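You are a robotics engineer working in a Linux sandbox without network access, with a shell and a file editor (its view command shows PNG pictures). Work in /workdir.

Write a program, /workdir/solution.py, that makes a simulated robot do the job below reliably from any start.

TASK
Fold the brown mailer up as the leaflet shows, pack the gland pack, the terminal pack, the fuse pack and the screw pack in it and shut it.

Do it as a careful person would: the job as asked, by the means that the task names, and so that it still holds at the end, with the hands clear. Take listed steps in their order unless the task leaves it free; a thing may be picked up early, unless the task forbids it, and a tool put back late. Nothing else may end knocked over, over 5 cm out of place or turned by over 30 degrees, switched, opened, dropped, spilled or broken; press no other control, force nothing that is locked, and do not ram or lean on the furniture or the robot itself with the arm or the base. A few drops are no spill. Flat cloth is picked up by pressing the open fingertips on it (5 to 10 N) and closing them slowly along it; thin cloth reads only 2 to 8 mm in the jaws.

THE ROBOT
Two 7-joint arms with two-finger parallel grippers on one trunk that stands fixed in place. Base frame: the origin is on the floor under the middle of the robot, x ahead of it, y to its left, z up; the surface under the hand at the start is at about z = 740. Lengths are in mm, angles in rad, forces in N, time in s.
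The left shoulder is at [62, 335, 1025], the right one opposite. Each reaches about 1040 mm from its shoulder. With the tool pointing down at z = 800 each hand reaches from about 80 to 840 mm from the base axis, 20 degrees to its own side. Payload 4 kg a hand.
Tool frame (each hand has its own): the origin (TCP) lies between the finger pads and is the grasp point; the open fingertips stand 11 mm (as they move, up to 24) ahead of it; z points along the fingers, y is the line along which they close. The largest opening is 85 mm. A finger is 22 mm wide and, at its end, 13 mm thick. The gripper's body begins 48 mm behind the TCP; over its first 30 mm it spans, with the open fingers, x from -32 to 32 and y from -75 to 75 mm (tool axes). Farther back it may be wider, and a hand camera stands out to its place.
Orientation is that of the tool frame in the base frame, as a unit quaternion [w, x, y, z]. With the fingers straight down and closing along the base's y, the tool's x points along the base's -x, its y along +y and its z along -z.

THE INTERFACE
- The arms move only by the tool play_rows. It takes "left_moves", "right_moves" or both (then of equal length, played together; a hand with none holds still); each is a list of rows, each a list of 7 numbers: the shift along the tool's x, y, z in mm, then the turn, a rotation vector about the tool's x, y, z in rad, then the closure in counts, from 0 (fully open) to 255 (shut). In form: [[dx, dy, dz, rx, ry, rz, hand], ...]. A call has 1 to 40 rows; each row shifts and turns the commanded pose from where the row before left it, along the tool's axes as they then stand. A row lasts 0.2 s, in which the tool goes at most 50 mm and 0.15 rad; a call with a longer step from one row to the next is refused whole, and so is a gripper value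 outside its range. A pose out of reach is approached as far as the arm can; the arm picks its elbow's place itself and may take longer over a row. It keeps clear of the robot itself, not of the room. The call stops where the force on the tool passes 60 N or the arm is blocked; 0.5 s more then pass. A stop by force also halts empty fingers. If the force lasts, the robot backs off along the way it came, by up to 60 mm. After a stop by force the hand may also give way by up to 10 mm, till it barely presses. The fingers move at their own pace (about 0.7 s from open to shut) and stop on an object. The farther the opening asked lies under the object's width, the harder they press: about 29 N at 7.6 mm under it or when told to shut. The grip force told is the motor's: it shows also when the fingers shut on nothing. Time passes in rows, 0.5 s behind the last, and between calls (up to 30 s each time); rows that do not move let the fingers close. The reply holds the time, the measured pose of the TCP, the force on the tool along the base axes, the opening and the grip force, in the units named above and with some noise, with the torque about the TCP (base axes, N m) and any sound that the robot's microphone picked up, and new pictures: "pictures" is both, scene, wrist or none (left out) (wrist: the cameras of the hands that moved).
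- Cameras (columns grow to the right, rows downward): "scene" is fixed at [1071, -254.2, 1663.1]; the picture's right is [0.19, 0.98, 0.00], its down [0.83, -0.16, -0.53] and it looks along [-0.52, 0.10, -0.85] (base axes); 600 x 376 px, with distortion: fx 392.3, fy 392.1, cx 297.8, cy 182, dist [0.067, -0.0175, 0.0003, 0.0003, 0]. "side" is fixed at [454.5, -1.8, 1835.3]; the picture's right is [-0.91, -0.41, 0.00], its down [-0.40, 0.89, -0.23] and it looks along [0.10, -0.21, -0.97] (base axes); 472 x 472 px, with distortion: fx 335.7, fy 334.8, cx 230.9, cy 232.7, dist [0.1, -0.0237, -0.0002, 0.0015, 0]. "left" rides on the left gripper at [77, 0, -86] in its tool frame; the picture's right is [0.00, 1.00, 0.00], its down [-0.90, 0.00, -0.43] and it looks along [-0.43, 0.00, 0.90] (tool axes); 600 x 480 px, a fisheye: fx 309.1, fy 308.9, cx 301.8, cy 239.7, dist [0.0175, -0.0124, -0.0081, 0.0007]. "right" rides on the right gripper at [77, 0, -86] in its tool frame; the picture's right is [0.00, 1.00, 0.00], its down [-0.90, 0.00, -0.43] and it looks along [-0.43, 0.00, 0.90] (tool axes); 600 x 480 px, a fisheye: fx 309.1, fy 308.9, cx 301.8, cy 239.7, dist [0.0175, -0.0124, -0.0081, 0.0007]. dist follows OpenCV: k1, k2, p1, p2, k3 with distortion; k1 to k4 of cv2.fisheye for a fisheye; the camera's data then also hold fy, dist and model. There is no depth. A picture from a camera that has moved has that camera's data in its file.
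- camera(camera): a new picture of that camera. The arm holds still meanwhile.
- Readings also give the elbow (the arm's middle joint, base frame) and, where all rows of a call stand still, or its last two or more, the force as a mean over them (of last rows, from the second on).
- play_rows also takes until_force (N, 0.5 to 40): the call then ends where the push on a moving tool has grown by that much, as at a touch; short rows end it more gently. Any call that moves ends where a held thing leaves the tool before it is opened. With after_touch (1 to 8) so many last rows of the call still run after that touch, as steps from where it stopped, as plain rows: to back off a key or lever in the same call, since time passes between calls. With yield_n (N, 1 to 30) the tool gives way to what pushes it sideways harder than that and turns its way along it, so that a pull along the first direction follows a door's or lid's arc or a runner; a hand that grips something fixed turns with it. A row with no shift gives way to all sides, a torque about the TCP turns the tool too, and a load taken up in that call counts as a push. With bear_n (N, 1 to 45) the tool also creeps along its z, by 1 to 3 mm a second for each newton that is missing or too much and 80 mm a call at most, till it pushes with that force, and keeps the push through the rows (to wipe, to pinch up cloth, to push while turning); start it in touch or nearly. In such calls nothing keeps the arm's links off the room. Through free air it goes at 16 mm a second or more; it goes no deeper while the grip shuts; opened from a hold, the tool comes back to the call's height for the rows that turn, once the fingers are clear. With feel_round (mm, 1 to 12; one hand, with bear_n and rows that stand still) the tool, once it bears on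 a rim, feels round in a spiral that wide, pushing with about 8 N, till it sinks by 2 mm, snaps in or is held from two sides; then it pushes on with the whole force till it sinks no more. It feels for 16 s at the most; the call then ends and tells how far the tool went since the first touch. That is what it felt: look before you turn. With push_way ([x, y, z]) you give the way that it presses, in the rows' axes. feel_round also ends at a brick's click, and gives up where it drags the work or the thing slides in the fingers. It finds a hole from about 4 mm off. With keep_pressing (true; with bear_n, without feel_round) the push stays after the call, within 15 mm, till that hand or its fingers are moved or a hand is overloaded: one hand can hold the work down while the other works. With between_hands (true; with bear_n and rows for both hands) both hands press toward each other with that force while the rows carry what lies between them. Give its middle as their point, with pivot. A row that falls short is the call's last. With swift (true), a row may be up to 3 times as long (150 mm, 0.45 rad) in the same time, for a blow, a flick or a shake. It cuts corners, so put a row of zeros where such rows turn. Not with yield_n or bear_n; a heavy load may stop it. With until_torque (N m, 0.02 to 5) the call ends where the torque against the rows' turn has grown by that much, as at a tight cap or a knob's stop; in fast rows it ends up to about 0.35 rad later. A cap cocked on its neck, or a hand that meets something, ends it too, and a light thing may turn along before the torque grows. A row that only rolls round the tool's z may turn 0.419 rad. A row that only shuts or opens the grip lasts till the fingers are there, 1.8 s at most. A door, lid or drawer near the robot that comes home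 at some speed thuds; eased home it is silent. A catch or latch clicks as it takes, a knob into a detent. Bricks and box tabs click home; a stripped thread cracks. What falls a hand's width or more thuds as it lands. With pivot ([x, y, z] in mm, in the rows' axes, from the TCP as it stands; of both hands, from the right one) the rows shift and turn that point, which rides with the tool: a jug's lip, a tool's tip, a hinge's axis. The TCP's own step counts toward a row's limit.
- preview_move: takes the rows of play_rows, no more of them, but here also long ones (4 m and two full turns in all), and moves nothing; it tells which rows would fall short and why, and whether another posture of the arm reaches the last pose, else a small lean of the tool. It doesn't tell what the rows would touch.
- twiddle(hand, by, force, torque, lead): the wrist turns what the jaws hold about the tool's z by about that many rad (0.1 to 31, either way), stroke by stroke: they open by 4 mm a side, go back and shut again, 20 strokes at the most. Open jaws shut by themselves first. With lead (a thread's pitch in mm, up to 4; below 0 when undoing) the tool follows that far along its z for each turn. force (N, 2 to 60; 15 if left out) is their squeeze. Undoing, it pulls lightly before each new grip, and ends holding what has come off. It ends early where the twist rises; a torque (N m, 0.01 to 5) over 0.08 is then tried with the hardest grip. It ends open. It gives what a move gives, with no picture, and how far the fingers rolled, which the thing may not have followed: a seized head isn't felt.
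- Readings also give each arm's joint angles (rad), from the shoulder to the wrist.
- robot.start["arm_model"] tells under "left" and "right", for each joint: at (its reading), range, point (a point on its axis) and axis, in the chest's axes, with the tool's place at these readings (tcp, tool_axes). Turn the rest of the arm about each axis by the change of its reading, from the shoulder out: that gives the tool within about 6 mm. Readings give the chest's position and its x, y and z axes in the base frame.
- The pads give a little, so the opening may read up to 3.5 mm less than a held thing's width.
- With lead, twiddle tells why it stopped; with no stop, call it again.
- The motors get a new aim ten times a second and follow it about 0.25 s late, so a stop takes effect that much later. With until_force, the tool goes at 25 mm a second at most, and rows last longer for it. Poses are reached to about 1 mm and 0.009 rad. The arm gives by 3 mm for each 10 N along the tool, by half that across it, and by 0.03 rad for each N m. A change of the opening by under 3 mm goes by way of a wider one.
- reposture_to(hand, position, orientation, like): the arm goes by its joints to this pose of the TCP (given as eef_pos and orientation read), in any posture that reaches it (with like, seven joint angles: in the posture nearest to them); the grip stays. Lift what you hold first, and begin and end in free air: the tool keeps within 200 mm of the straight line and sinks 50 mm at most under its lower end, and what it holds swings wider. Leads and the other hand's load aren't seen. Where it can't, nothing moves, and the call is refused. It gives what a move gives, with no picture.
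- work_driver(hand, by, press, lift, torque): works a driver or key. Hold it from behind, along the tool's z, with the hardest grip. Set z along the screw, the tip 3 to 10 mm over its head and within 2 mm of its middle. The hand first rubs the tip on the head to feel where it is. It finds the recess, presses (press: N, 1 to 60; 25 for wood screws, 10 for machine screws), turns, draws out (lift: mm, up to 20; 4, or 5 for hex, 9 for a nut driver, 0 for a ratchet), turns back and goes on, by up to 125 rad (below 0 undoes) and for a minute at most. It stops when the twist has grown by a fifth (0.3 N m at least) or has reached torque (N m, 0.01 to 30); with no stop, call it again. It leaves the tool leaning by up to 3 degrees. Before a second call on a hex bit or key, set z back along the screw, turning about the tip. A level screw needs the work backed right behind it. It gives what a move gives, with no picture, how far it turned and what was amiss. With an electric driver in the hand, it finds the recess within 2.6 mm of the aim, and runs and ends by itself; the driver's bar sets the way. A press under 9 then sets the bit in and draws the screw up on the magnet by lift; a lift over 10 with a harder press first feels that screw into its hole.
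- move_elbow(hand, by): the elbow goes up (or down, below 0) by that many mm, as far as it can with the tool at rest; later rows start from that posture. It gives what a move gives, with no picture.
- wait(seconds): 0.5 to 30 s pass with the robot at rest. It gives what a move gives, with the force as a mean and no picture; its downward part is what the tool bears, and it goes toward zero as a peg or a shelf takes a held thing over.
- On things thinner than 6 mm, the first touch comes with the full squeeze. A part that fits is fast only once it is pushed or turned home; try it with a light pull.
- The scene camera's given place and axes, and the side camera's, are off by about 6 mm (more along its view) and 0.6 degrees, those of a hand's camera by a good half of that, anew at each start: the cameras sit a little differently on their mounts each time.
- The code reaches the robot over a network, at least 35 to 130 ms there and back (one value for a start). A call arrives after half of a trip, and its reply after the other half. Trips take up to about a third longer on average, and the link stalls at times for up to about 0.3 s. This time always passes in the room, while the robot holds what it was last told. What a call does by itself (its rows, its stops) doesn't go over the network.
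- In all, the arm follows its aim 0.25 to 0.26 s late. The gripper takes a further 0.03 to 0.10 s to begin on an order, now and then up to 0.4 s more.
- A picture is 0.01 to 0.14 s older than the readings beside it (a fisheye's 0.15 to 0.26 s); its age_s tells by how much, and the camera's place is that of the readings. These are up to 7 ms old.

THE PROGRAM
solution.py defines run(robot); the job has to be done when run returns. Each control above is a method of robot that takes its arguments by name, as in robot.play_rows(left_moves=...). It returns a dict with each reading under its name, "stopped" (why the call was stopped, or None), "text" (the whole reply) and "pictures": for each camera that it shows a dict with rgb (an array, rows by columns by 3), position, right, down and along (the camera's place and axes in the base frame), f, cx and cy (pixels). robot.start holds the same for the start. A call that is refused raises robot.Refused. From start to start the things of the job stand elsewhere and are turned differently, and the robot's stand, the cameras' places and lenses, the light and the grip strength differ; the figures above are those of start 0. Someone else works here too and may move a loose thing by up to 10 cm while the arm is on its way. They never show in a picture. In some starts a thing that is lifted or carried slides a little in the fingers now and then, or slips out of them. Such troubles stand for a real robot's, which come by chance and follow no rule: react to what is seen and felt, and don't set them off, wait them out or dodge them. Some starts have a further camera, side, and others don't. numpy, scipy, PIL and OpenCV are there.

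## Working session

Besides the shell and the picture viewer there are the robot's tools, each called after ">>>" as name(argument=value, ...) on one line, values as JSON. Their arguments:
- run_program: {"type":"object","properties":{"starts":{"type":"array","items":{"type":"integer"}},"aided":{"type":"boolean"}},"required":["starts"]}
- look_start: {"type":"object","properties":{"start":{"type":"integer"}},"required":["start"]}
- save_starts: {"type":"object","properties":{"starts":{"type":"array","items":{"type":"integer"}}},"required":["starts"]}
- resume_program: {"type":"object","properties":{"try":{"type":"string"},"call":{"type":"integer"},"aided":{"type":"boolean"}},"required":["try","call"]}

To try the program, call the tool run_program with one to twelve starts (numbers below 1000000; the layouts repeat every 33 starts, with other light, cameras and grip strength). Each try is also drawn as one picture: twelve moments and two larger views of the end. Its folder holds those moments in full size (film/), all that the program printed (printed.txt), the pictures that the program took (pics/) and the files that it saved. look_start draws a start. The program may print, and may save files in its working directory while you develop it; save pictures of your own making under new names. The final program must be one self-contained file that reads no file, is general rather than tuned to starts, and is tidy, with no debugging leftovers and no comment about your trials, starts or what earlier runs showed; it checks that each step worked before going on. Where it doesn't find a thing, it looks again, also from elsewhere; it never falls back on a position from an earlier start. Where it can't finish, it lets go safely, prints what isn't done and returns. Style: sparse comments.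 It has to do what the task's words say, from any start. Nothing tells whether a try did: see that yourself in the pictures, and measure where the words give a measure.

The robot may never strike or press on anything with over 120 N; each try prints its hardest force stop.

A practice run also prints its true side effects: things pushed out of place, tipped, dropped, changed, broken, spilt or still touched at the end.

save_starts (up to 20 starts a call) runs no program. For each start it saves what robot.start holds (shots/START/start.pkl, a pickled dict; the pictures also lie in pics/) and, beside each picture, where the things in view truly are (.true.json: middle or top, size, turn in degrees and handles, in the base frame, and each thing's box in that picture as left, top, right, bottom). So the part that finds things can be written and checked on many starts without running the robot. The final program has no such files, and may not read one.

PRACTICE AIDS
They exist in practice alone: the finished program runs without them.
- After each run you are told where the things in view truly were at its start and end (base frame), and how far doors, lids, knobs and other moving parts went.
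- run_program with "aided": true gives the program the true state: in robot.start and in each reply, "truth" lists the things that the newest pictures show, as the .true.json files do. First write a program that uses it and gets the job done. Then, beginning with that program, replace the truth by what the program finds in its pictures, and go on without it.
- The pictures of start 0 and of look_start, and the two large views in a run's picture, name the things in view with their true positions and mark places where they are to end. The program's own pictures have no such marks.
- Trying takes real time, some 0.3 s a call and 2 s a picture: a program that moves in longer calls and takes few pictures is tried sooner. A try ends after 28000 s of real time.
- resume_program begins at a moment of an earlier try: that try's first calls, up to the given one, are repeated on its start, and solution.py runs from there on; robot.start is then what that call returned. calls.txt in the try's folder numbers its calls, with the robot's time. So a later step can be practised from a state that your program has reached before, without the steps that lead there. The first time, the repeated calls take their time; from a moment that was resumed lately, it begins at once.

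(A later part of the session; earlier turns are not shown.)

```bash
cd /workdir && cat src/a_core.py src/e_job.py
```

```text
import re
from contextlib import suppress
from itertools import product

import cv2
import numpy as np
from scipy.spatial import cKDTree
from scipy.spatial.distance import cdist
from scipy.spatial.transform import Rotation

HANDS, SIDES = ("left", "right"), (1, -1)
TABLE = 740.0
OPEN, SHUT = 0, 255


class Trouble(Exception):
    """A step went wrong, and may be tried again."""


class Lost(Exception):
    """The mailer is in no state to go on with."""


def cs(deg):
    return np.cos(np.radians(deg)), np.sin(np.radians(deg))


def wrap(deg, period=360):
    return (deg + period / 2) % period - period / 2


def rot(axis, deg):
    return Rotation.from_rotvec(np.array(axis, float) * np.radians(deg)).as_matrix()


def rz(deg):
    return rot([0, 0, 1], deg)


def tool(az, lean=0, toward=0):
    """Fingers down with the camera at azimuth az, then the body leaned toward an azimuth."""
    c, s = cs(toward)
    return rot([-s, c, 0], lean) @ rz(az) @ np.diag([1.0, -1, -1])


class Arms:
    """Moves the hands through poses in the base frame and keeps track of what they were told."""

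    def __init__(self, robot):
        self.robot, self.last = robot, robot.start
        self.model = robot.start.get("arm_model")
        self.aim = {h: self.pose(h) for h in HANDS}
        self.grip, self.clicks = {h: OPEN for h in HANDS}, 0

    def pose(self, hand):
        w, x, y, z = self.last[hand + "_orientation"]
        return np.array(self.last[hand + "_eef_pos"], float), Rotation.from_quat([x, y, z, w]).as_matrix()

    def force(self, hand):
        return np.array(self.last.get(hand + "_mean force", self.last[hand + "_contact_force"]), float)

    def opening(self, hand):
        return self.last[hand + "_opening"]

    def move(self, paths, step=45, turn=0.145, hold=0, carrying=False, **options):
        """paths: for each hand a list of (position, rotation[, grip]); the hands keep in step."""
        now = {h: (*self.aim[h], self.grip[h]) for h in paths}
        plan = []
        for i in range(max(map(len, paths.values()))):
            legs, count = {}, 1
            for h, path in paths.items():
                p, R, *grip = path[min(i, len(path) - 1)]
                shift, spin = p - now[h][0], Rotation.from_matrix(now[h][1].T @ R).as_rotvec()
                legs[h] = shift, spin, int(grip[0]) if grip else now[h][2]
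                count = max(count, np.linalg.norm(shift) / step, np.linalg.norm(spin) / turn)
            count = int(np.ceil(count))
            for _ in range(count):
                now = {h: (now[h][0] + shift / count, now[h][1] @ Rotation.from_rotvec(spin / count).as_matrix(), grip)
                       for h, (shift, spin, grip) in legs.items()}
                plan.append(now)
        plan += [now] * hold
        while plan:
            part, plan = plan[:40], plan[40:]
            self.last = self.robot.play_rows(**{h + "_moves": self.rows(h, part) for h in paths}, **options)
            self.clicks += self.last["text"].count("click")
            stopped, meant = self.last["stopped"], dict(self.aim)
            done = min(len(part), int(re.search(r"row (\d+)|$", stopped).group(1) or 1)) if stopped else len(part)
            for h, (p, R, grip) in part[done - 1].items():
                self.aim[h], self.grip[h] = (p, R), grip
            if stopped:
                self.aim = {h: self.pose(h) for h in HANDS}
                if carrying or "left the tool" not in stopped:
                    raise Trouble(stopped)
                rest = part[done - 1:] + plan
                return self.move({h: [row[h] for row in rest] if h in paths else [meant[h]] for h in HANDS}, 49, 0.149, **options)
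            for h in paths:
                (p, R), (want_p, want_R), load = self.pose(h), self.aim[h], np.linalg.norm(self.force(h))
                miss, twist = np.linalg.norm(p - want_p), np.degrees(Rotation.from_matrix(R.T @ want_R).magnitude())
                if miss > 15 + 0.9 * load or twist > 4 + 0.3 * load:
                    self.aim.update({h: self.pose(h) for h in paths})
                    raise Trouble(f"the {h} hand fell short by {miss:.0f} mm and {twist:.0f} degrees")
                if load < 1.5 and not plan:
                    self.aim[h] = p, R

    def rows(self, hand, plan):
        rows, (p, R) = [], self.aim[hand]
        for next_p, next_R, grip in (row[hand] for row in plan):
            rows.append([*map(float, R.T @ (next_p - p)), *map(float, Rotation.from_matrix(R.T @ next_R).as_rotvec()), grip])
            p, R = next_p, next_R
        return rows

    def go(self, hand, *path, **options):
        self.move({hand: list(path)}, **options)

    def bear(self, hand, force, way, rows, **options):
        """Lets the hand creep along a way till it pushes with a force."""
        R = self.aim[hand][1]
        self.last = self.robot.play_rows(**{hand + "_moves": [[0] * 6 + [self.grip[hand]]] * rows}, bear_n=force,
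                                         push_way=(R.T @ way / np.linalg.norm(way)).tolist(), **options)
        if self.last["stopped"]:
            self.aim = {h: self.pose(h) for h in HANDS}
            raise Trouble(self.last["stopped"])
        self.aim[hand] = self.pose(hand)[0] - self.give(hand, self.force(hand), R), R

    def wait(self, seconds):
        self.last = self.robot.wait(seconds=seconds)

    def raise_elbows(self):
        for h in HANDS:
            self.last = self.robot.move_elbow(hand=h, by=200)

    def unflip(self, hand):
        """Brings an arm that is bent over backward at the shoulder or the wrist into its usual posture."""
        if min(self.last[hand + "_joint angles"][1::4]) < 0 and self.pose(hand)[0][2] > 930:
            with suppress(self.robot.Refused):
                self.last = self.robot.reposture_to(hand=hand, position=self.last[hand + "_eef_pos"], orientation=self.last[hand + "_orientation"],
                                                    like=[0, 0.5, 0, 1.5, 0, 1.2, -0.5])
                self.aim[hand] = self.pose(hand)

    def give(self, hand, force, R):
        """How far the hand yields to a force on it."""
        m = self.model[hand]
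        frame, origin, points, axes = np.eye(3), np.zeros(3), [], []
        turns = np.array(self.last[hand + "_joint angles"]) - m["at"]
        for point, axis, q in zip(np.array(m["point"]), np.array(m["axis"]), turns):
            points.append(frame @ point + origin)
            axes.append(frame @ axis)
            step = Rotation.from_rotvec(axis * q).as_matrix()
            origin, frame = origin + frame @ (point - step @ point), frame @ step
        J = np.cross(axes, frame @ m["tcp"] + origin - points)
        soft = np.array([0.67] * 4 + [2.85] * 3) * 1e-6
        return J.T @ (soft * (J @ force)) + 0.14 * force + 0.24 * R[:, 2] * (R[:, 2] @ force)


HOME = np.array([504.0, 0, 90])
NOOK = np.array([171.3, 75.6, 0])
OUTLINE = spread((0, 0, 0), {}, {name: rim[0][::3] for name, rim in RIMS.items()})[:, :2]
HOLDS = {name: points for name in PANELS if len(points := within(PANELS[name][3], 9, 17))}


def outline(place):
    return OUTLINE @ rz(place[2])[:2, :2].T + place[:2]


class Job:
    def __init__(self, robot):
        self.arms, self.eyes = Arms(robot), Eyes(robot)
        self.folder = Folder(self.arms)
        self.place, self.folds = self.eyes.find_blank(self.eyes.first), {}
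        self.packs, self.packed, self.fumbled = {}, [], set()

    @property
    def place(self):
        return np.r_[self.folder.centre[:2], self.folder.yaw]

    @place.setter
    def place(self, place):
        self.folder.centre, self.folder.yaw = np.r_[place[:2], TABLE], place[2]

    def attempt(self, step, *args):
        """Whether a step went through; if not, the hands let go."""
        try:
            step(*args)
            return True
        except Trouble as trouble:
            self.folder.show("AGAIN " + str(trouble))
            self.let_go()
            return False

    def let_go(self):
        arms = self.arms
        with suppress(Trouble):
            arms.move({h: [arms.pose(h) + (counts(min(85, arms.opening(h) + 8)),)] for h in HANDS}, hold=3)
        for h in HANDS:
            p, R = arms.pose(h)
            if p[2] < 940:
                with suppress(Trouble):
                    p = p - 70 * R[:, 2]
                    arms.go(h, (p, R), (np.r_[min(p[0], 600), p[1], 1000], R), step=30)
            arms.unflip(h)

    def rest(self, *sides):
        self.arms.move({HAND[s]: [(np.array([450.0, s * 340, 960]), tool(0), OPEN)] for s in sides})
        for s in sides:
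            self.arms.unflip(HAND[s])

    def unwind(self):
        """Rolls the wrists from their stops to the middle of their range."""
        arms, paths = self.arms, {}
        for s, h in HAND.items():
            p, R = np.array([480.0, s * 260, 1010]), arms.pose(h)[1]
            paths[h] = [(p, R), (p, R @ rz(-90 * s * np.sign(arms.last[h + "_joint angles"][6]))), (p, tool(0))]
        arms.move(paths, turn=0.149)
        for h in HANDS:
            arms.unflip(h)
        arms.raise_elbows()

    def survey(self):
        """Looks the table over with the hands rolled both ways, which also shows how the cameras sit."""
        arms, eyes, (x, y, _), views = self.arms, self.eyes, self.place, []
        spot = {s: np.array([np.clip(x, 470, 560), np.clip(y, -80, 80) + s * 190, 980]) for s in SIDES}
        for az in (-85, 85):
            arms.move({HAND[s]: [(spot[s], tool(0), OPEN)] for s in SIDES}, turn=0.149)
            arms.move({HAND[s]: [(spot[s], tool(s * az))] for s in SIDES}, turn=0.149, hold=2)
            views += eyes.look(*HANDS)
        views += eyes.look(*eyes.fixed)
        self.place = eyes.find_blank(views)
        self.room = Room(views, self.place)
        self.leaflet = eyes.find_leaflet(views, [(self.room.stand + 20, y, 0) for y in (-120, 120)])
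        self.place = eyes.fit(views, self.place, {}, {}, calibrate=not self.caught())[0]; self.report("survey")
        self.room = Room(views, self.place); log("ROOM", self.room.edge, self.room.ends, self.room.stand, self.room.overlap(outline(self.place)).max().round())
        self.spot_packs(views)

    def caught(self):
        depth, across = self.on_leaflet(outline(self.place)).T
        log("DEPTH %.0f" % depth[abs(across) < 220].max(), I(self.leaflet), I(self.place))
        return depth[abs(across) < 220].max() > -3

    def spot_packs(self, views):
        allowed = self.room.open(15)
        for pack in PACKS:
            near, score = self.eyes.spot_pack(views, pack, allowed)
            if score > 0.6 and pack not in self.packed:
                self.packs[pack] = near
                allowed = allowed & (cdist(SPOTS, [near])[:, 0] > 40)
        log("SPOT", *self.packs.values())

    def others(self, pack):
        return np.array([at for name, at in self.packs.items() if name != pack] + [(0, 0)])

    def side_of(self, pack):
        """Each hand takes the two packs that lie nearer to it, as long as it reaches them."""
        ys = {name: self.packs.get(name, (0, 0))[1] for name in PACKS}
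        left = ys[pack] > 0 if abs(ys[pack]) > 150 else pack in sorted(ys, key=ys.get)[2:]
        return 1 if left else -1

    def look_round(self):
        self.rest(*SIDES)
        self.arms.move({HAND[s]: [(np.array([480.0, s * 330, 1060]), tool(0))] for s in SIDES}, hold=2)
        self.spot_packs(self.eyes.look(*HANDS, *self.eyes.fixed))

    def hover(self, hand, spot):
        self.arms.go(hand, reaching(hand, (*spot, TABLE + 120), 0, OPEN_TIP) + (OPEN,), hold=2)
        return self.eyes.look(hand)[0]

    def lay_flat(self, hand, pack, view, place):
        """Lays a pack that has come to stand on its side or end down again, label up. Tells whether it stood."""
        length, width, thickness = PACKS[pack]
        height = feel_height(self.arms, hand, *place, thickness + 7); log("HEIGHT %.1f" % height)
        if height < thickness + 11:
            return False
        size = (length, thickness, width) if height < (length + width) / 2 else (width, thickness, length)
        x, y, yaw = self.eyes.fit_pack(view, pack, place[:2], size)[0]
        face = np.array([[(0.5, a, z) for a in np.linspace(-0.4, 0.4, 20)] for z in np.linspace(0.15, 0.85, 12)]) * (thickness, size[0], size[2])

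        def printed(facing):
            view = self.hover(hand, (x - 60, y) + 110 * rz(facing)[:2, 0]); log("FACE", I((x, y, facing)), view.sample(view.light, face @ rz(facing).T + (x, y, TABLE)).std(1).mean())
            return view.sample(view.light, face @ rz(facing).T + (x, y, TABLE)).std(1).mean()

        tip_over(self.arms, hand, x, y, max((yaw - 90, yaw + 90), key=printed), size)
        return True

    def sight(self, hand, pack):
        """Hovers over a pack till it is seen to lie flat and right below."""
        for _ in range(7):
            if pack in self.packs:
                aim = self.packs[pack]
                view = self.hover(hand, aim)
                allowed = self.room.open(0) & (cdist(SPOTS, [aim])[:, 0] < 150) & (cdist(SPOTS, self.others(pack)).min(1) > 36)
                near, score = self.eyes.spot_pack([view], pack, allowed)
                place, misfit = self.eyes.fit_pack(view, pack, near, PACKS[pack]); self.report_pack(pack, place, score, misfit)
                if score > 0.15 and misfit < (0.45 if pack in self.fumbled else 0.35):
                    self.packs[pack] = place[:2]
                    if np.linalg.norm(place[:2] - aim) < 30 and not (pack in self.fumbled and self.lay_flat(hand, pack, view, place)):
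                        self.fumbled.add(pack)
                        return place
                    continue
            self.look_round()
        self.fumbled.add(pack)
        raise Trouble(f"the {pack} wasn't found")

    def legs(self):
        """The way to slide the flat sheet home: for each leg, the nooks to hold it by and the places it passes."""
        (x, y, yaw), room, legs = self.place, self.room, []
        off = wrap(yaw - HOME[2])
        for goal in (0,) if abs(off) < 98 else (90 * np.sign(off), 0):
            nook = NOOK * (1, 1 if wrap((off + goal) / 2, 180) < 0 else -1, 1)
            path = []
            for yaw in HOME[2] + np.linspace(off, goal, int(abs(goal - off) / 7) + 2):
                nearest = room.edge + max(100, 24 + abs((rz(yaw) @ nook)[0]))
                farthest = room.stand - 25 - outline(np.r_[0, 0, yaw])[:, 0].max()
                path.append(np.r_[min(max(HOME[0], nearest), farthest), HOME[1], yaw])
            start = np.r_[x, y, path[0][2]]
            legs.append((nook, [start, np.r_[min(x, path[0][0]), start[1:]], *path]))
            (x, y, _), off = path[-1], goal
        return legs

    def in_the_way(self, points, margin=0):
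        """Which of the points the sheet would sweep over, or the hands as they fold it."""
        places = [place for _, path in self.legs() for a, b in zip(path, path[1:]) for place in np.linspace(a, b, 4)]
        swept = cKDTree(np.vstack([outline(place) for place in places])).query(points, distance_upper_bound=90)[0] < 55 + margin
< truncated lines 322-325 >
... pack):
        side = self.side_of(pack)
        hand = HAND[side]
        self.rest(-side)
        (x, y, yaw), others = self.sight(hand, pack), self.others(pack)

        def elbow_room(grip):
            reach = rz(grip.azimuth(yaw))[:2, 1] * (grip.width / 2 + 20)
            return min(65, cdist([(x, y) + reach, (x, y) - reach], others).min())

        spots = SPOTS[self.room.open(60) & (cdist(SPOTS, others).min(1) > 115) & (cdist(SPOTS, [SHOULDER[hand][:2]])[:, 0] < 675)]
        spots = spots[~self.in_the_way(spots, 22)]
        if not len(spots):
            raise Trouble(f"there is no room to set the {pack} aside")
        spot = spots[cdist(spots, [(600, side * 450), (x, y)]).dot((1, 0.4)).argmin()]
        grip = max((Grip(hand, pack, across) for across in (True, False)), key=elbow_room)
        grip.pick(self.arms, x, y, yaw, 35)
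        grip.put(self.arms, *spot)
        self.packs[pack] = spot
        self.fumbled.remove(pack)

    def misplaced(self, pack):
        if pack not in self.packs:
            return True
        at = self.packs[pack][None]
        return self.in_the_way(at)[0] or cdist(at, self.others(pack)).min() < 92

    def slide(self):
        """Slides the sheet along the next leg, with a fingertip in each of two opposite nooks of its outline."""
        arms, (nook, path) = self.arms, self.legs()[0]
        facing = wrap((path[0][2] + path[-1][2]) / 2, 180)

        def poses(place, height, gap=0, squeeze=0):
            Q, found = rz(place[2]), {}
            for corner in (nook, -nook):
                hand = HAND[1 if (Q @ corner)[1] > 0 else -1]
                point = np.r_[place[:2], TABLE + height] + Q @ (corner + gap * np.sign(corner))
                p, R = reaching(hand, point, wrap(place[2] - facing, 180) + facing, TIP)
                found[hand] = p + arms.give(hand, -squeeze * Q @ corner / np.linalg.norm(corner), R), R, SHUT
            return found

        def through(*stops, **options):
            arms.move({h: [poses(*stop)[h] for stop in stops] for h in HANDS}, **options)

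        through((path[0], 80, 12))
        arms.raise_elbows()
        through((path[0], 30, 12), hold=2)
        self.glance(*HANDS)
        shift = np.r_[self.place[:2] - path[0][:2], wrap(self.place[2] - path[0][2])]
        if np.any(abs(shift) > (35, 35, 12)):
            return through((path[0], 120, 12))
        path[0] = path[0] + shift
        through((path[0], 8, 12), (path[0], -3.5, 12), step=9); self.folder.show("down")
        through((path[0], -3.5, 0, 4), step=5, hold=1); self.folder.show("squeeze")
        if max(arms.pose(h)[0][2] + TIP * arms.pose(h)[1][2, 2] - poses(path[0], 0)[h][0][2] - TIP * arms.aim[h][1][2, 2] for h in HANDS) < 1.6:
            through(*[(place, -3.5, 0, 4) for place in path], step=22, hold=2); self.folder.show("carried")
            self.place = path[0] = path[-1]
        through((path[0], -1), (path[0], -1, 4), (path[0], 120, 6), step=20)

    def glance(self, *cameras):
        views = self.eyes.look(*self.eyes.fixed, *cameras)
        self.place = self.eyes.fit(views, self.eyes.find_blank(views), {}, {})[0]; self.report("glance")

    def on_leaflet(self, points):
        """The points as depth past the leaflet's foot and place along it."""
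        return (points - self.leaflet[:2]) @ rz(self.leaflet[2])[:2, :2]

    def leverage(self):
        """Where to hold the sheet and where to push the leaflet, so that the caught part is twisted out.
        Gives the holding hand's side, the two places and the length of the push."""
        def caught_of(names, slack):
            rim = self.on_leaflet(spread(self.place, {}, {name: RIMS[name][0] for name in names}, names)[:, :2])
            return rim[(abs(rim[:, 1]) < 225) & (rim[:, 0] > -slack)]

        def wrist(side, points, azimuth, length):
            return np.linalg.norm(points + length * np.transpose(cs(azimuth)) - SHOULDER[HAND[side]][:2], axis=1)

        caught, wings = caught_of(PANELS, 14), caught_of([("wing", s) for s in SIDES], 6)
        caught = caught[caught[:, 0] > min(-4, caught[:, 0].max() - 8)]
        holds, options = spread(self.place, {}, HOLDS, HOLDS)[:, :2], []
        for end, across, side in product(SIDES, range(-198, 199, 18), SIDES):
            pivot, push = end * (end * caught[:, 1]).min(), self.leaflet[:2] + across * rz(self.leaflet[2])[:2, 1]
            length, heading = np.linalg.norm(push - holds, axis=1), np.degrees(np.arctan2(*(push - holds).T[::-1]))
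            slant, _ = cs(heading - self.leaflet[2])
            stroke = np.clip(738 - wrist(-side, push, heading + 180 + side * 30, 257), 0, 125)
            gain = end * (across - pivot) * slant - 2 * ((caught - (0, pivot)) @ rz(end * 25)[:2, :2].T)[:, 0].max()
            gain += 150 * (len(wings) and end * (wings[:, 1].mean() - pivot) > 30)
            fit = (length > 245) & (slant > 0.92) & (stroke > 25) & (wrist(side, holds, heading + side * 45, 85) < 705)
            options += [(score, side, hold, push, way) for score, hold, way in zip((gain + 0.8 * stroke)[fit], holds[fit], stroke[fit])]
        if not options:
            raise Lost("the sheet is caught in the leaflet, out of reach")
        best = max(options, key=lambda option: option[0]); log("LEVER", I(self.leaflet), "depth %.0f from %.0f to %.0f" % (caught[:, 0].max(), caught[:, 1].min(), caught[:, 1].max()), "score %.0f" % best[0], best[1], I(best[2]), I(best[3]), round(best[4]))
        return best[1:]

    def pry(self):
        """Holds the sheet down and pushes the leaflet away from it, with no more force than it takes."""
        arms, (side, hold, push, stroke) = self.arms, self.leverage()
        holder, pusher, heading = HAND[side], HAND[-side], np.degrees(np.arctan2(*(push - hold)[::-1]))
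        way, aside = rz(heading)[:, 0], -side * rz(heading)[:, 1]

        def holding(height, force=(0, 0, 0)):
            R = tool(heading + side * 50, 16, heading + side * 45)
            return np.r_[hold, TABLE + height] - R @ (11, 0, TIP) + arms.give(holder, np.array(force), R), R, SHUT

        def pushing(by, height=28, force=0, out=0):
            R = tool(heading + side * 25, 56, heading + 180 + side * 30)
            return np.r_[push, TABLE + height] + by * way + out * aside - R[:, 2] * TIP + arms.give(pusher, force * (way - (0, 0, 0.35)), R), R, SHUT

        arms.move({holder: [holding(110)], pusher: [(np.array([540.0, push[1] - side * 250, 980]), tool(0), OPEN)]}, hold=1)
        x, y, yaw = self.place
        self.glance(*HANDS)
        hold, push = (self.place[:2] + rz(self.place[2] - yaw)[:2, :2] @ (point - (x, y)) for point in (hold, push))
        arms.go(holder, holding(15))
        arms.go(holder, holding(4, (0, 0, -10)), step=10)
        arms.bear(holder, 40, (0, 0, -1), 5, keep_pressing=True); self.folder.show("held")
        arms.go(pusher, pushing(-60, 110, out=60), pushing(-25))
        for force in (15, 22, 27, 32, 36, *[40] * 8):
            arms.bear(pusher, force, way + (0, 0, 0.1), 6)
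            gone = way @ (arms.pose(pusher)[0] - pushing(0)[0])
            log("push %.0f at %.0f t%.1f" % (force, gone, arms.last["time_s"]), I(arms.force(pusher)), I(arms.force(holder)), I(arms.pose(holder)[0]), truth(arms.last) and (truth(arms.last)["centre"], truth(arms.last)["yaw"]))
            if gone > stroke - 15:
                break
        self.folder.show("pushed")
        self.let_go()

    def free_sheet(self):
        self.unwind()
        self.survey()
        for _ in range(4):
            if self.caught():
                self.attempt(self.pry)
                self.survey()
        if self.caught():
            raise Trouble("the sheet is stuck fast under the leaflet")

    def bring_home(self):
        for _ in range(14):
            off = np.r_[self.place[:2] - HOME[:2], wrap(self.place[2] - HOME[2])]
            if any(map(self.misplaced, PACKS)):
                for pack in filter(self.misplaced, PACKS):
                    any(self.attempt(self.park, pack) for _ in range(3))
            elif np.any(abs(off - (2, 0, 0)) > (5, 12, 2.5)):
                self.attempt(self.slide)
            else:
                return
            self.survey()
        raise Trouble("the sheet couldn't be brought before the robot")

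    def look(self, hinges=(), sides=SIDES):
        """Finds the mailer anew, and the folds of those hinges that may be far from where they should be."""
        f, eyes = self.folder, self.eyes
        doubt = {name: 3 for name in ("front", "back", "lid") if name in self.folds} | dict.fromkeys(hinges, 8)
        for post in ((215, -60, 230), (270, -90, 290)):
            self.arms.move({HAND[s]: [f.pose(s, post, az=OUT, lean=20) + (OPEN,)] for s in sides}, hold=2)
            views = eyes.look(*[HAND[s] for s in sides], *eyes.fixed)
            self.place, self.folds, agreeing = eyes.fit(views, *eyes.match(views, self.place, self.folds, hinges), doubt, reaches=(8, 5, 4, 3)); self.report("look")
            if agreeing > 260:
                return views
        raise Lost("the mailer doesn't lie as it should")

    def fold(self, what, act, goals, slack, sides=SIDES):
        """Does a step till the hinges are seen to stand at their goals."""
        for _ in range(3):
            self.seen, self.folds = self.folds, self.folds | goals
            try:
                act()
                self.look(slack, sides)
            except Trouble as trouble:
                self.folder.show("AGAIN " + str(trouble))
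                self.let_go()
                self.look(slack)
                continue
            if all(abs(self.folds[name] - goals[name]) < slack[name] for name in slack):
                return
            self.folder.show("AGAIN " + what)
        raise Trouble(f"the {what} didn't fold")

    def raise_front(self):
        self.look()
        self.fold("front wall", lambda: self.folder.front_wall(160), {"front": 87, ("front ear", 1): -12, ("front ear", -1): -12}, {"front": 9})

    def raise_back(self):
        self.fold("back wall", lambda: self.folder.back_wall(162), {"back": 92, "lid": 5}, {"back": 11})

    def fold_ears(self, s):
        def act():
            f.hold_front(-s)
            if self.seen["back"] + self.seen["lid"] > 96:
                f.lean_back(s)
            f.ears(s, 160)
            f.free_front(-s)

        f, ears = self.folder, [("front ear", s), ("back ear", s)]
        self.fold("ears", act, dict.fromkeys(ears, 90) | {"back": 82}, dict.fromkeys(ears, 30) | {"back": 30})

    def roll_side(self, s):
        def act():
            clicks = self.arms.clicks
            f.hold_front(-s)
            if max(self.seen.get(wall, 0) for wall in walls) > 20:
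                f.flatten_side(s)
            f.prop_back(s)
            f.side_wall(s)
            f.lock_side(s)
            f.seat_side(s, clicks)
            f.free_front(-s)

        f, walls = self.folder, [("outer", s), ("top", s), ("inner", s)]
        self.fold("side wall", act, dict.fromkeys(walls, 90) | {"back": 86}, dict(zip(walls, (10, 35, 35))))

    def slots(self):
        order = sorted(PACKS, key=lambda pack: -self.packs[pack][1])
        pairs = {s: sorted(order[::s][:2], key=lambda pack: -s * PACKS[pack][0]) for s in SIDES}
        return [(pairs[s][i], s, min(76 - PACKS[pairs[s][i]][0] / 2, 45), row * (3.5 + PACKS[pairs[s][i]][1] / 2)) for i, row in enumerate((1, -1)) for s in SIDES]

    def make_room(self, pack, side):
        """Keeps the mailer in the middle, unless the hand needs that room to pick up a pack."""
        y = side * np.clip(side * self.packs[pack][1] - 250, -160, 0)
        if abs(y - self.place[1]) > 25:
            self.rest(side)
            self.folder.drag(-side, y)
            self.look()

    def stow(self, pack, side, u, v):
        hand = HAND[side]
        self.make_room(pack, side)
        self.rest(-side)
        grip = Grip(hand, pack, off=max(v - 14, 0))
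        grip.pick(self.arms, *self.sight(hand, pack), 80)
        grip.stow(self.folder, side, u, v)

    def holds(self, pack):
        """Whether the pack shows in the mailer; if not, it is looked for."""
        views, (length, width, height) = self.look()[:2], PACKS[pack]
        floor = plane(np.arange(-84, 85, 4), np.arange(-52, 53, 4), height + 3) @ rz(self.place[2]).T + (*self.place[:2], 0)
        log("HOLDS", pack, I([view.sample(view.coloured(pack), floor).sum() * 16 / length / width for view in views]))
        if max(view.sample(view.coloured(pack), floor).sum() for view in views) * 16 > 0.5 * length * width:
            return True
        self.look_round()
        return np.all(abs((self.packs[pack] - self.place[:2]) @ rz(self.place[2])[:2, :2]) < (90, 55))

    def fill(self):
        self.look_round()
        for pack, *slot in self.slots():
            for _ in range(5):
                self.attempt(self.stow, pack, *slot)
                if self.holds(pack):
                    self.packed.append(pack)
                    del self.packs[pack]
                    break
            else:
                raise Trouble(f"the {pack} didn't get in")

    def fold_wings(self):
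        def act():
            f.both(lambda s: [f.pose(s, (190, 0, 230), az=OUT, lean=12)])
            self.arms.raise_elbows()
            f.wings()
            f.lower_lid(1)

        f, wings = self.folder, [("wing", s) for s in SIDES]
        self.fold("wings", act, dict.fromkeys(wings, 88) | {"back": 91, "lid": 65}, dict.fromkeys(wings, 25) | {"lid": 20}, [1])

    def shut(self):
        def act():
            f.tuck(1)
            f.tuck_in(1)
            f.press_lid(1)

        f = self.folder
        self.fold("lid", act, {"back": 86, "lid": 93, "tuck": 86}, {"lid": 6, "tuck": 20})
        self.rest(*SIDES)

    def steps(self):
        return [("free the sheet", self.free_sheet),
                ("lay the sheet before the robot", self.bring_home),
                ("raise the front wall", self.raise_front),
                ("raise the back wall", self.raise_back),
                ("fold the left ears in", lambda: self.fold_ears(1)),
                ("fold the right ears in", lambda: self.fold_ears(-1)),
                ("lock the right side wall", lambda: self.roll_side(-1)),
                ("lock the left side wall", lambda: self.roll_side(1)),
                ("put the packs in", self.fill),
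                ("fold the wings", self.fold_wings),
                ("shut the lid", self.shut)]


def run(robot):
    job = Job(robot)
    steps = job.steps()
    for i, (_, step) in enumerate(steps):
        try:
            step()
        except (Trouble, Lost, robot.Refused) as trouble:
            print(f"Stopped: {trouble}. Not done: {', '.join(name for name, _ in steps[i:])}.")
            with suppress(robot.Refused):
                job.let_go()
            return
    print("The mailer is folded, packed and shut.")
```

```bash
cd /workdir && cat src/c_fold.py
```

```text
HAND = {1: "left", -1: "right"}
FRONT, BACK, OUT, IN = -90, 90, 0, 180
TIP, OPEN_TIP = 24.0, 11.0
SWING = 40
SHELF = 160


def counts(width):
    return round(255 * (1 - width / 85))


def tip(width):
    return TIP - (TIP - OPEN_TIP) * (width / 85) ** 2.3


class Folder:
    """Works on the mailer in its own frame: u along its length, v toward the lid, z up from the table.
    Side +1 is the left hand's; places and azimuths are written for it and mirrored for side -1."""

    def __init__(self, arms):
        self.arms = arms
        self.centre, self.yaw = np.array([510.0, 0, TABLE]), 90.0

    def pose(self, side, point, az=FRONT, lean=0, toward=OUT, of=(0, 0, TIP), push=None):
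        """The pose that has the tool's point `of` at `point` while it pushes with a force."""
        Q, mirror = rz(self.yaw), np.array([side, 1.0, 1])
        if side < 0:
            az, toward = 180 - az, 180 - toward
        R = Q @ tool(az, lean, toward)
        p = self.centre + Q @ (mirror * point) - R @ (np.array([1.0, side, 1]) * of)
        if push is not None:
            p = p + self.arms.give(HAND[side], Q @ (mirror * push), R)
        return p, R

    def felt(self, side):
        return np.array([side, 1.0, 1]) * (rz(self.yaw).T @ self.arms.force(HAND[side]))

    def where(self, side, of=(0, 0, TIP)):
        p, R = self.arms.pose(HAND[side])
        return np.array([side, 1.0, 1]) * (rz(self.yaw).T @ (p + R @ (np.array([1.0, side, 1]) * of) - self.centre))

    def go(self, side, *path, **options):
        self.arms.move({HAND[side]: list(path)}, **options)

    def pinch(self, poses):
        self.arms.move({HAND[s]: [pose + (SHUT,)] for s, pose in poses.items()}, hold=4)
        if not all(1.4 < self.arms.opening(HAND[s]) < 5.5 for s in poses):
            raise Trouble("the fingers missed the card")

    def press(self, side, u, v, force, **how):
        self.go(side, self.pose(side, (u, v, 8), **how))
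        self.go(side, self.pose(side, (u, v, 3), push=(0, 0, -force), **how), step=8, hold=2)

    def unpress(self, side, u, v, height, **how):
        self.go(side, self.pose(side, (u, v, 5), **how), self.pose(side, (u, v, height), **how))

    def front_wall(self, top):
        s, toe, u = 1, (-11, 0, TIP), 28
        hold = dict(lean=28, of=(0, 6.3, TIP))

        def edge(a, u, drop, force=0, lean=0):
            c, n = cs(a)
            return self.pose(s, (u, -64 - 63.2 * c - 1.5 * n, 1.5 + 63.2 * n - 1.5 * c - drop), lean=lean, of=toe,
                             push=(0, force * c, force * (0.25 * c - n) * (a > 0)))

        def face(a, u, lean):
            c, n = cs(a)
            return self.pose(s, (u, -64 - 48 * c - 1.5 * n, 1.5 + 48 * n - 1.5 * c), lean=lean, of=toe)

        self.arms.move({HAND[-s]: [self.pose(-s, (25, 32, 40), **hold) + (SHUT,)],
                        HAND[s]: [self.pose(s, (u, -135, 40), of=toe) + (SHUT,)]})
        self.press(-s, 25, 32, 35, **hold)
        self.go(s, self.pose(s, (u, -132, 6), of=toe), self.pose(s, (u, -131, -1), of=toe), step=20)
        self.go(s, edge(0, u, 1.5, 14), step=4); self.show("push")
        self.go(s, *[edge(a, u, 1.5, 14) for a in (3, 6, 9, 13, 17, 21, 25, 29)]); self.show("lift1")
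        self.go(s, edge(27, u, 1.5, 2), self.pose(s, (u, -133, 24), of=toe), self.pose(s, (u, -131, 0), of=toe), step=20); self.show("rel")
        self.go(s, edge(0, u, 1.5, 12), step=4)
        self.go(s, *[edge(a, u, d, f) for a, d, f in ((9, 7, 12), (15, 7, 12), (21, 7, 12), (28, 7, 12), (35, 7, 12), (42, 7, 11), (48, 10, 7), (55, 12, 4))]); self.show("lift2")
        self.go(s, edge(62, 40, 12, 3), edge(70, 55, 12, 3), edge(80, 70, 12, 3), face(90, 75, 0), *[face(a, 75, min(12, (a - 90) / 3)) for a in range(100, top + 1, 10)], hold=2); self.show("top")
        self.arms.wait(5)
        self.go(s, *[face(a, 75, 12) for a in range(top - 15, 60, -15)], self.pose(s, (75, -110, 90), lean=12, of=toe)); self.show("away")
        self.unpress(-s, 25, 32, 110, **hold)

    def hold_flap(self, side):
        how = dict(az=OUT, lean=20, of=(11, 0, OPEN_TIP))
        self.go(side, self.pose(side, (215, 0, 100), **how) + (OPEN,))
        self.press(side, 215, 0, 32, **how)

    def free_flap(self, side):
        self.unpress(side, 215, 0, 100, az=OUT, lean=20, of=(11, 0, OPEN_TIP))

    def back_wall(self, top):
        s, toe, u = 1, (11, 0, TIP), -40

        def edge(a, force, back=0, up=0):
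            """The finger's side takes the tuck flap's edge, which overhangs the table, 20 mm from its tip."""
            c, n = cs(a)
            return self.pose(s, (u, 64 + 244 * c + 1.5 * n + back, 244 * n + up), lean=np.interp(a, (15, 45), (16, 0)), toward=BACK,
                             of=(11, 0, TIP - 20), push=(0, -force * c, -force * n))

        def face(a, r=215):
            c, n = cs(a)
            return self.pose(s, (u, 64 + r * c + 1.5 * n, 1.5 + r * n - 1.5 * c), of=toe)

        room = np.clip((self.centre + rz(self.yaw) @ (u, 308, 0))[0] - SHELF - 23, 8, 14)
        self.hold_flap(-s)
        self.go(s, self.pose(s, (150, 200, 270), of=toe) + (SHUT,), edge(0, 0, room, 120), edge(0, 0, room, 24))
        self.go(s, edge(0, 0, 5), edge(0, 3), step=6); self.show("push")
        self.go(s, *[edge(a, 3) for a in range(3, 16, 3)]); self.show("15")
        self.go(s, *[edge(a, 3) for a in range(20, 46, 5)]); self.show("45")
        self.go(s, *[edge(a, 0) for a in range(50, 81, 6)], face(90))
        self.go(s, *[face(a) for a in range(96, 133, 6)], face(134, 170), face(131, 110), face(127, 60), face(127, 48), *[face(a, 48) for a in range(135, top + 1, 5)], hold=2); self.show("top")
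        self.arms.wait(15); self.show("dwell")
        self.go(s, face(140, 48), face(125, 48), face(124, 110), face(124, 215), *[face(a) for a in range(116, 89, -8)], edge(80, 0), edge(70, 0), self.pose(s, (210, 170, 215))); self.show("away")
        self.free_flap(-s)

    def lean_back(self, s):
        """Pushes the upright lid back, so that its wings are out of the hand's way."""
        def at(v):
            return self.pose(s, (50, v, 222), az=OUT, lean=15) + (SHUT,)

        self.go(s, at(-25))
        self.go(s, at(68), step=12, hold=3); self.show("leaning")
        self.go(s, at(0), self.pose(s, (215, 0, 180), az=OUT, lean=25)); self.show("leaned")

    def at_ear(self, s, end, a, z=None, out=0):
        """The fingertip low on an ear's outer face, with the hand leaned away from it."""
        c, n = cs(a)
        az, tilt = FRONT, 26 * np.array([n, end * c])
        z = z or np.interp(a, (10, 40), (15, 24 if end < 0 else 16))
        if end > 0:
            az = np.interp(a, (0, 80), (OUT, FRONT))
            tilt = tilt * 0.65 + [np.interp(a, (-30, 30, 120), (48, 33, 0)), np.interp(a, (20, 70, 150), (0, -12, 0))]
        else:
            tilt[1] = np.clip(tilt[1], -12, 6)
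        off = 1.5 + 10 * np.abs(cs(az + end * a)).sum()
        point = 100 + (45 + out) * c + off * n, end * (64.5 - (45 + out) * n + off * c), z
        return self.pose(s, point, az=az, lean=np.hypot(*tilt), toward=np.degrees(np.arctan2(tilt[1], tilt[0])))

    def ears(self, s, top):
        def fold(end, first):
            self.go(s, *[self.at_ear(s, end, a) for a in range(first, top + 1, 10)])
            self.arms.wait(6); self.show("ear")

        self.go(s, self.pose(s, (215, 130, 130), az=OUT, lean=35) + (SHUT,), self.pose(s, (170, 120, 40), az=OUT, lean=35))
        fold(1, -30)
        self.go(s, self.at_ear(s, 1, 145), self.at_ear(s, 1, 130), self.at_ear(s, 1, 125, out=35), self.at_ear(s, 1, 125, 85, out=35)); self.show("back ear")
        self.go(s, self.pose(s, (150, -40, 90), lean=15), self.at_ear(s, -1, -40, 80))
        fold(-1, -40)
        self.go(s, *[self.at_ear(s, -1, a) for a in range(top - 15, 70, -15)], self.at_ear(s, -1, 80, 90)); self.show("ears")

    def behind_wing(self, s, u, v, z=135):
        return self.pose(s, (u, v, z), az=OUT, lean=45) + (SHUT,)

    def prop_back(self, s):
        """Pushes the back wall upright by the lid's wing."""
        self.go(s, self.behind_wing(s, 190, 0, 120), self.behind_wing(s, 190, 145), self.behind_wing(s, 136, 145))
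        self.go(s, self.behind_wing(s, 136, 79), step=12, hold=3); self.show("nudge")
        self.go(s, self.behind_wing(s, 136, 105), self.behind_wing(s, 200, 105), step=20); self.show("nudged")

    def on_front(self, s, z=32, force=0):
        """Astride the front wall, which then leans out by three degrees."""
        return self.pose(s, (42, -62.5 - 1.5 - 0.052 * z, z), az=OUT, lean=20.2, toward=-8.5, push=(0, 0, -force))

    def hold_front(self, s):
        self.go(s, self.on_front(s, 95) + (counts(45),))
        self.go(s, self.on_front(s), step=25)
        self.pinch({s: self.on_front(s)})
        self.go(s, self.on_front(s, force=12), step=3); self.show("pinch %.1f" % self.arms.opening(HAND[s]))

    def free_front(self, s):
        self.go(s, self.on_front(s))
        self.go(s, self.on_front(s) + (counts(35),), hold=2)
        self.go(s, self.on_front(s, 95), self.pose(s, (190, -50, 130), az=OUT, lean=15))

    def drag(self, s, y):
        """Slides the mailer sideways by its front wall."""
        self.go(s, self.on_front(s, 110) + (counts(45),))
        self.go(s, self.on_front(s, 42), step=25)
        self.pinch({s: self.on_front(s, 42)})
        self.centre[1] = y
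        self.go(s, self.on_front(s, 42), step=12, hold=1); self.show("dragged")
        self.go(s, self.on_front(s, 42) + (counts(35),), hold=2)
        self.go(s, self.on_front(s, 110))

    def astride(self, s, u, z, width, lean=0, v=0, force=0):
        """The inner fingertip at u, the outer one beyond the side wall."""
        return self.pose(s, (u, v, z), lean=lean, toward=FRONT, of=(0, width / 2, tip(width)), push=(0, 0, -force)) + (counts(width),)

    def tipped(self, s, deg):
        """The hand on the front wall, with the mailer tipped about the foot of this hand's side wall."""
        (p, R), Q = self.on_front(s), rz(self.yaw)
        turn, pivot = rot(s * Q[:, 1], deg), self.centre + s * 103.2 * Q[:, 0]
        return pivot + turn @ (p - pivot), turn @ R

    def side_wall(self, s):
        gap = 54

        def under(a, back=0):
            """The fingers' side touches the flap's edge, 20 mm from their tip."""
            c, n = cs(a)
            az, width = np.interp(a, (54, 86), (OUT, FRONT)), np.interp(a, (78, 94), (0, gap))
            off = np.abs(cs(az)) @ (11, 11) + width / 2
            lean, overlap = np.interp(a, (14, 54), (45, 0)), np.interp(a, (54, 94), (20, 26))
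            p, R = self.pose(s, (104.7 + 130 * c + off * cs(lean)[0] + back, 0, 130 * n - off * cs(lean)[1]), az=az, lean=lean, of=(0, 0, tip(width) - overlap))
            return p, R, counts(width)

        def over(b):
            c, n = cs(b)
            r = np.interp(b, (10, 90), (39, 36))
            return self.astride(s, 103.2 - r * n + 7 * c, 65 + r * c + 1.5 * n, gap)

        self.go(s, self.pose(s, (290, 0, 80), az=OUT, lean=45) + (SHUT,), under(14, 22))
        self.go(-s, self.tipped(-s, 4), self.tipped(-s, 8), turn=0.04); self.show("tipped")
        self.go(s, under(14), step=20)
        self.go(-s, self.tipped(-s, 4), self.on_front(-s), self.on_front(-s, force=12), turn=0.04); self.show("under")
        self.go(s, *[under(a) for a in range(18, 55, 4)]); self.show("54")
        self.go(s, *[under(a) for a in range(58, 95, 4)]); self.show("94")
        self.go(s, *[over(b) for b in range(15, 46, 10)]); self.show("45")
        self.go(s, *[over(b) for b in range(60, 91, 15)]); self.show("90")

    def lock_side(self, s):
        self.go(s, *[self.astride(s, *at) for at in ((60, 60, 54), (64, 50, 50), (69, 40, 44), (71, 28, 39), (71, 18, 38), (71, 9, 38))], step=8, until_force=12); self.show("down")
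        self.go(s, *[self.astride(s, *at) for at in ((77, 9, 30), (83, 10, 23), (88, 11, 17), (92, 12, 12), (94, 13, 8))], hold=2); self.show("closed %.1f" % self.arms.opening(HAND[s]))
        self.go(s, self.astride(s, 95.7, 13, 9)[:2] + (SHUT,), hold=2); self.show("shut %.1f" % self.arms.opening(HAND[s]))
        if not 6 < self.arms.opening(HAND[s]) < 16:
            raise Trouble("the inner wall didn't come down")
        self.go(s, self.astride(s, 95.7, 12, 9, force=14)[:2] + (SHUT,), step=3, hold=1); self.show("push %.1f" % self.arms.opening(HAND[s]))
        self.go(s, self.astride(s, 89, 8, 22), hold=3); self.show("open")
        self.go(s, self.astride(s, 89, 85, 22))

    def seat_side(self, s, clicks):
        """Presses on the wall's top till both tabs have clicked home."""
        for v in (0, 30, -30):
            self.go(s, self.pose(s, (99, v, 100)) + (SHUT,), hold=2)
            self.go(s, self.pose(s, (99, v, 71)), step=8)
            self.go(s, self.pose(s, (99, v, 66), push=(0, 0, -32)), step=4, hold=2); self.show("pressed")
            self.go(s, self.pose(s, (99, v, 100)))
            if self.arms.clicks >= clicks + 2:
                return

    def flatten_side(self, s):
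        """Lays a side wall that has sprung half open flat again."""
        self.go(s, self.pose(s, (50, 0, 140)) + (SHUT,), self.pose(s, (50, 0, 68)))
        self.go(s, *[self.pose(s, (u, 0, z)) for u, z in ((115, 68), (160, 55), (195, 28), (212, 4))], step=15, hold=12); self.show("flat")
        self.go(s, self.pose(s, (212, 0, 110))); self.show("flattened")

    def on_wing(self, s, fold, shut, back=0, shift=(0, 0, 0), upright=0):
        """Holds a wing by its upper edge, folded by an angle, with the lid swung forward by another."""
        turn = rot([1, 0, 0], shut) @ rz(-fold)
        R = rot([1, 0, 0], -upright) @ turn @ tool(OUT)
        p = np.array([92, 66, 64.3]) + turn @ (44, 0, 78) + shift - (TIP + back) * R[:, 2]
        Q, mirror = rz(self.yaw), np.diag([s, 1.0, 1])
        return self.centre + Q @ mirror @ p, Q @ mirror @ R @ np.diag([1.0, s, 1])

    def both(self, path, **options):
        self.arms.move({HAND[s]: path(s) for s in (1, -1)}, **options)

    def wings(self):
        self.both(lambda s: [self.on_wing(s, 0, 0, 70) + (counts(45),)])
        self.both(lambda s: [self.on_wing(s, 0, 0)], step=25)
        self.pinch({s: self.on_wing(s, 0, 0) for s in SIDES}); self.show("grip")
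        self.centre[:2] = 470, 0
        self.both(lambda s: [self.on_wing(s, 0, 0)], step=12); self.show("drawn")
        self.both(lambda s: [self.on_wing(s, a, 0) for a in range(7, 96, 8)], hold=1); self.show("folded")
        self.both(lambda s: [self.on_wing(s, 95, a) for a in np.linspace(0, SWING, 9)[1:]] + [self.on_wing(s, 88, SWING)]); self.show("swung")

    def free_wing(self, s):
        self.go(s, self.on_wing(s, 88, SWING) + (counts(14),), hold=3); self.show("let go")
        self.go(s, self.on_wing(s, 88, SWING, shift=(0, -40, 6), upright=11), step=15)
        self.go(s, self.on_wing(s, 88, SWING, shift=(100, -40, 25), upright=25)); self.show("aside")

    def on_lid(self, s, shut, off=0):
        c, n = cs(shut)
        return self.pose(s, (55, 66 - 105 * n + (1.5 + off) * c, 64.3 + 105 * c + (1.5 + off) * n), lean=12, of=(11, 0, TIP)) + (SHUT,)

    def on_side(self, s, z=66, force=0):
        return self.pose(s, (99.5, 0, z), az=OUT, lean=25, of=(-11, 0, OPEN_TIP), push=(0, 0, -force)) + (OPEN,)

    def lower_lid(self, s):
        self.free_wing(s)
        self.go(s, self.pose(s, (190, 30, 185), lean=12) + (SHUT,), self.on_lid(s, SWING, 40), self.on_lid(s, SWING, 8))
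        self.go(s, self.on_lid(s, SWING, -2), step=5, hold=1); self.show("on lid")
        self.free_wing(-s)
        self.go(-s, self.pose(-s, (190, 0, 110), az=OUT, lean=25) + (OPEN,), self.on_side(-s, 85), self.on_side(-s, 70))
        self.go(-s, self.on_side(-s, force=36), step=5, hold=1); self.show("held")
        self.go(s, *[self.on_lid(s, a) for a in range(SWING + 6, 90, 6)], hold=1); self.show("down")
        self.go(s, *[self.on_lid(s, a) for a in range(82, 30, -8)], self.on_lid(s, 34, 30)); self.show("up")

    def at_tuck(self, s, v, z, push=None, lean=12):
        return self.pose(s, (-20, v, z), lean=lean, toward=FRONT, of=(-11, 0, TIP), push=push)

    def tuck(self, s):
        def face(shut, fold, force=0, r=45):
            (c, n), (c2, n2) = cs(shut), cs(shut + fold)
            off = np.interp(shut + fold, (45, 102), (11, 1.5))
            return self.at_tuck(s, 66 - 124.7 * n - r * n2 + off * c2, 64.3 + 124.7 * c + r * c2 + off * n2, (0, -force * c2, -force * n2))

        def edge(v, z, force=4.5, overlap=14, lean=12):
            return self.at_tuck(s, v - 1.5 + np.tan(np.radians(lean)) * overlap, z - overlap, (0, force, 0), lean)

        self.go(s, self.at_tuck(s, 0, 225) + (SHUT,), face(40, 0))
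        self.go(s, *[face(a, 0) for a in range(45, 88, 7)]); self.show("down")
        self.go(s, *[face(87, a, 4) for a in (12, 24, 34, 42, 50)], step=8); self.show("50")
        self.go(s, face(87, 50, 3, 57), edge(-97, 29, 3, 6), edge(-97, 29), step=6); self.show("edge")
        self.go(s, edge(-90, 42), edge(-82, 62), edge(-77, 88), step=7); self.show("up")
        self.go(s, edge(-55, 88, lean=17), edge(-28, 86, 3.5, lean=22), step=7); self.show("over")
        self.arms.wait(3); self.show("dwell")
        self.go(s, edge(-38, 91, 2, lean=17), edge(-55, 92, 1, lean=13), edge(-75, 92, 0, lean=10), edge(-100, 97, 0, lean=5), step=9); self.show("free")

    def tuck_in(self, s):
        def at(v, z, lean=25, force=0):
            return self.pose(s, (-20, v, z), az=OUT, lean=lean, toward=FRONT, of=(0, 25, tip(50)), push=(0, force, 0)) + (counts(50),)

        self.go(s, self.at_tuck(s, -100, 150, lean=0), self.at_tuck(s, -45, 180, lean=0), at(-66, 172, 0), at(-68, 145, 17))
        self.go(s, at(-62, 122), step=14); self.show("near")
        self.go(s, at(-43, 102, force=2), step=6); self.show("face")
        self.go(s, at(-47, 88, force=2), at(-51, 74, force=2), step=5); self.show("in")
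        self.go(s, at(-54, 71, 8, 2), turn=0.06, hold=1); self.show("deep")
        self.go(s, at(-66, 72, 8), at(-66, 130, 0), step=12); self.show("off")

    def press_lid(self, s):
        def at(v, z, force=0):
            return self.pose(s, (-10, v, z), az=OUT, push=(0, 0, -force)) + (SHUT,)

        self.go(s, at(-40, 130), hold=2)
        self.go(s, at(-42, 92), at(-44, 70), step=9); self.show("near")
        self.go(s, at(-44, 66.5, 2), step=4, hold=4); self.show("pressed")
        self.go(s, at(-44, 70), at(-44, 130)); self.show("off")
        self.go(-s, self.on_side(-s), self.on_side(-s, 110)); self.show("end")
```

```bash
cd /workdir && cat t21.py && python3 t21.py && ls shots shots/27 shots/27/pics
```

```text
from dev import *
LAY={1:((780.5,-18.8,9),(593.8,-136.5,14.8)),2:((809.4,81,0),(554.3,-39.9,314.7)),6:((857.6,54,7.5),(584.2,87.7,241.6)),17:((797.4,22.5,8.7),(531.7,5.5,307.7)),
23:((758,-118,-14),(518.3,-53.5,287.8)),27:((787,-90,1.7),(542.7,-57.5,270.4)),28:((806.6,13.5,9.8),(581.8,-214.4,247.7)),30:((855,-33.8,-5.2),(579.6,-106,252.5))}
W=np.full((760,1400,3),255,np.uint8)
for i,(k,(l,b)) in enumerate(LAY.items()):
    o=np.array([(i%4)*350+175,(i//4)*380+60]); Q=rz(l[2])[:2,:2]
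    P=lambda p:np.int32(((np.asarray(p)-l[:2])@Q)[:,::-1]*(-.58,-.58)+o)
    for n,(R,p) in frames(np.array(b),{}).items():
        cv2.polylines(W,[P((np.c_[PANELS[n][3],np.zeros(len(PANELS[n][3]))]@R.T+p)[:,:2])],True,(150,90,0),1,cv2.LINE_AA)
    cv2.polylines(W,[P(np.array([(0,-210),(0,210),(90,210),(90,-210)])@Q.T+l[:2])],True,(0,0,255),1)
    cv2.putText(W,str(k),tuple(o+(-170,-30)),0,.7,(0,0,0),2)
Image.fromarray(W).save('/tmp/a.png')
shots:
0
1
10
11
12
120
13
14
15
153
16
17
18
186
19
2
20
21
22
23
24
25
26
27
28
29
3
30
31
32
34
35
36
37
38
39
4
40
41
42
43
45
46
48
49
5
50
54
6
7
8
87
9

shots/27:
pics
start.pkl

shots/27/pics:
000_left.json
000_left.png
000_left.true.json
000_right.json
000_right.png
000_right.true.json
000_scene.json
000_scene.png
000_scene.true.json
000_side.json
000_side.png
000_side.true.json
```

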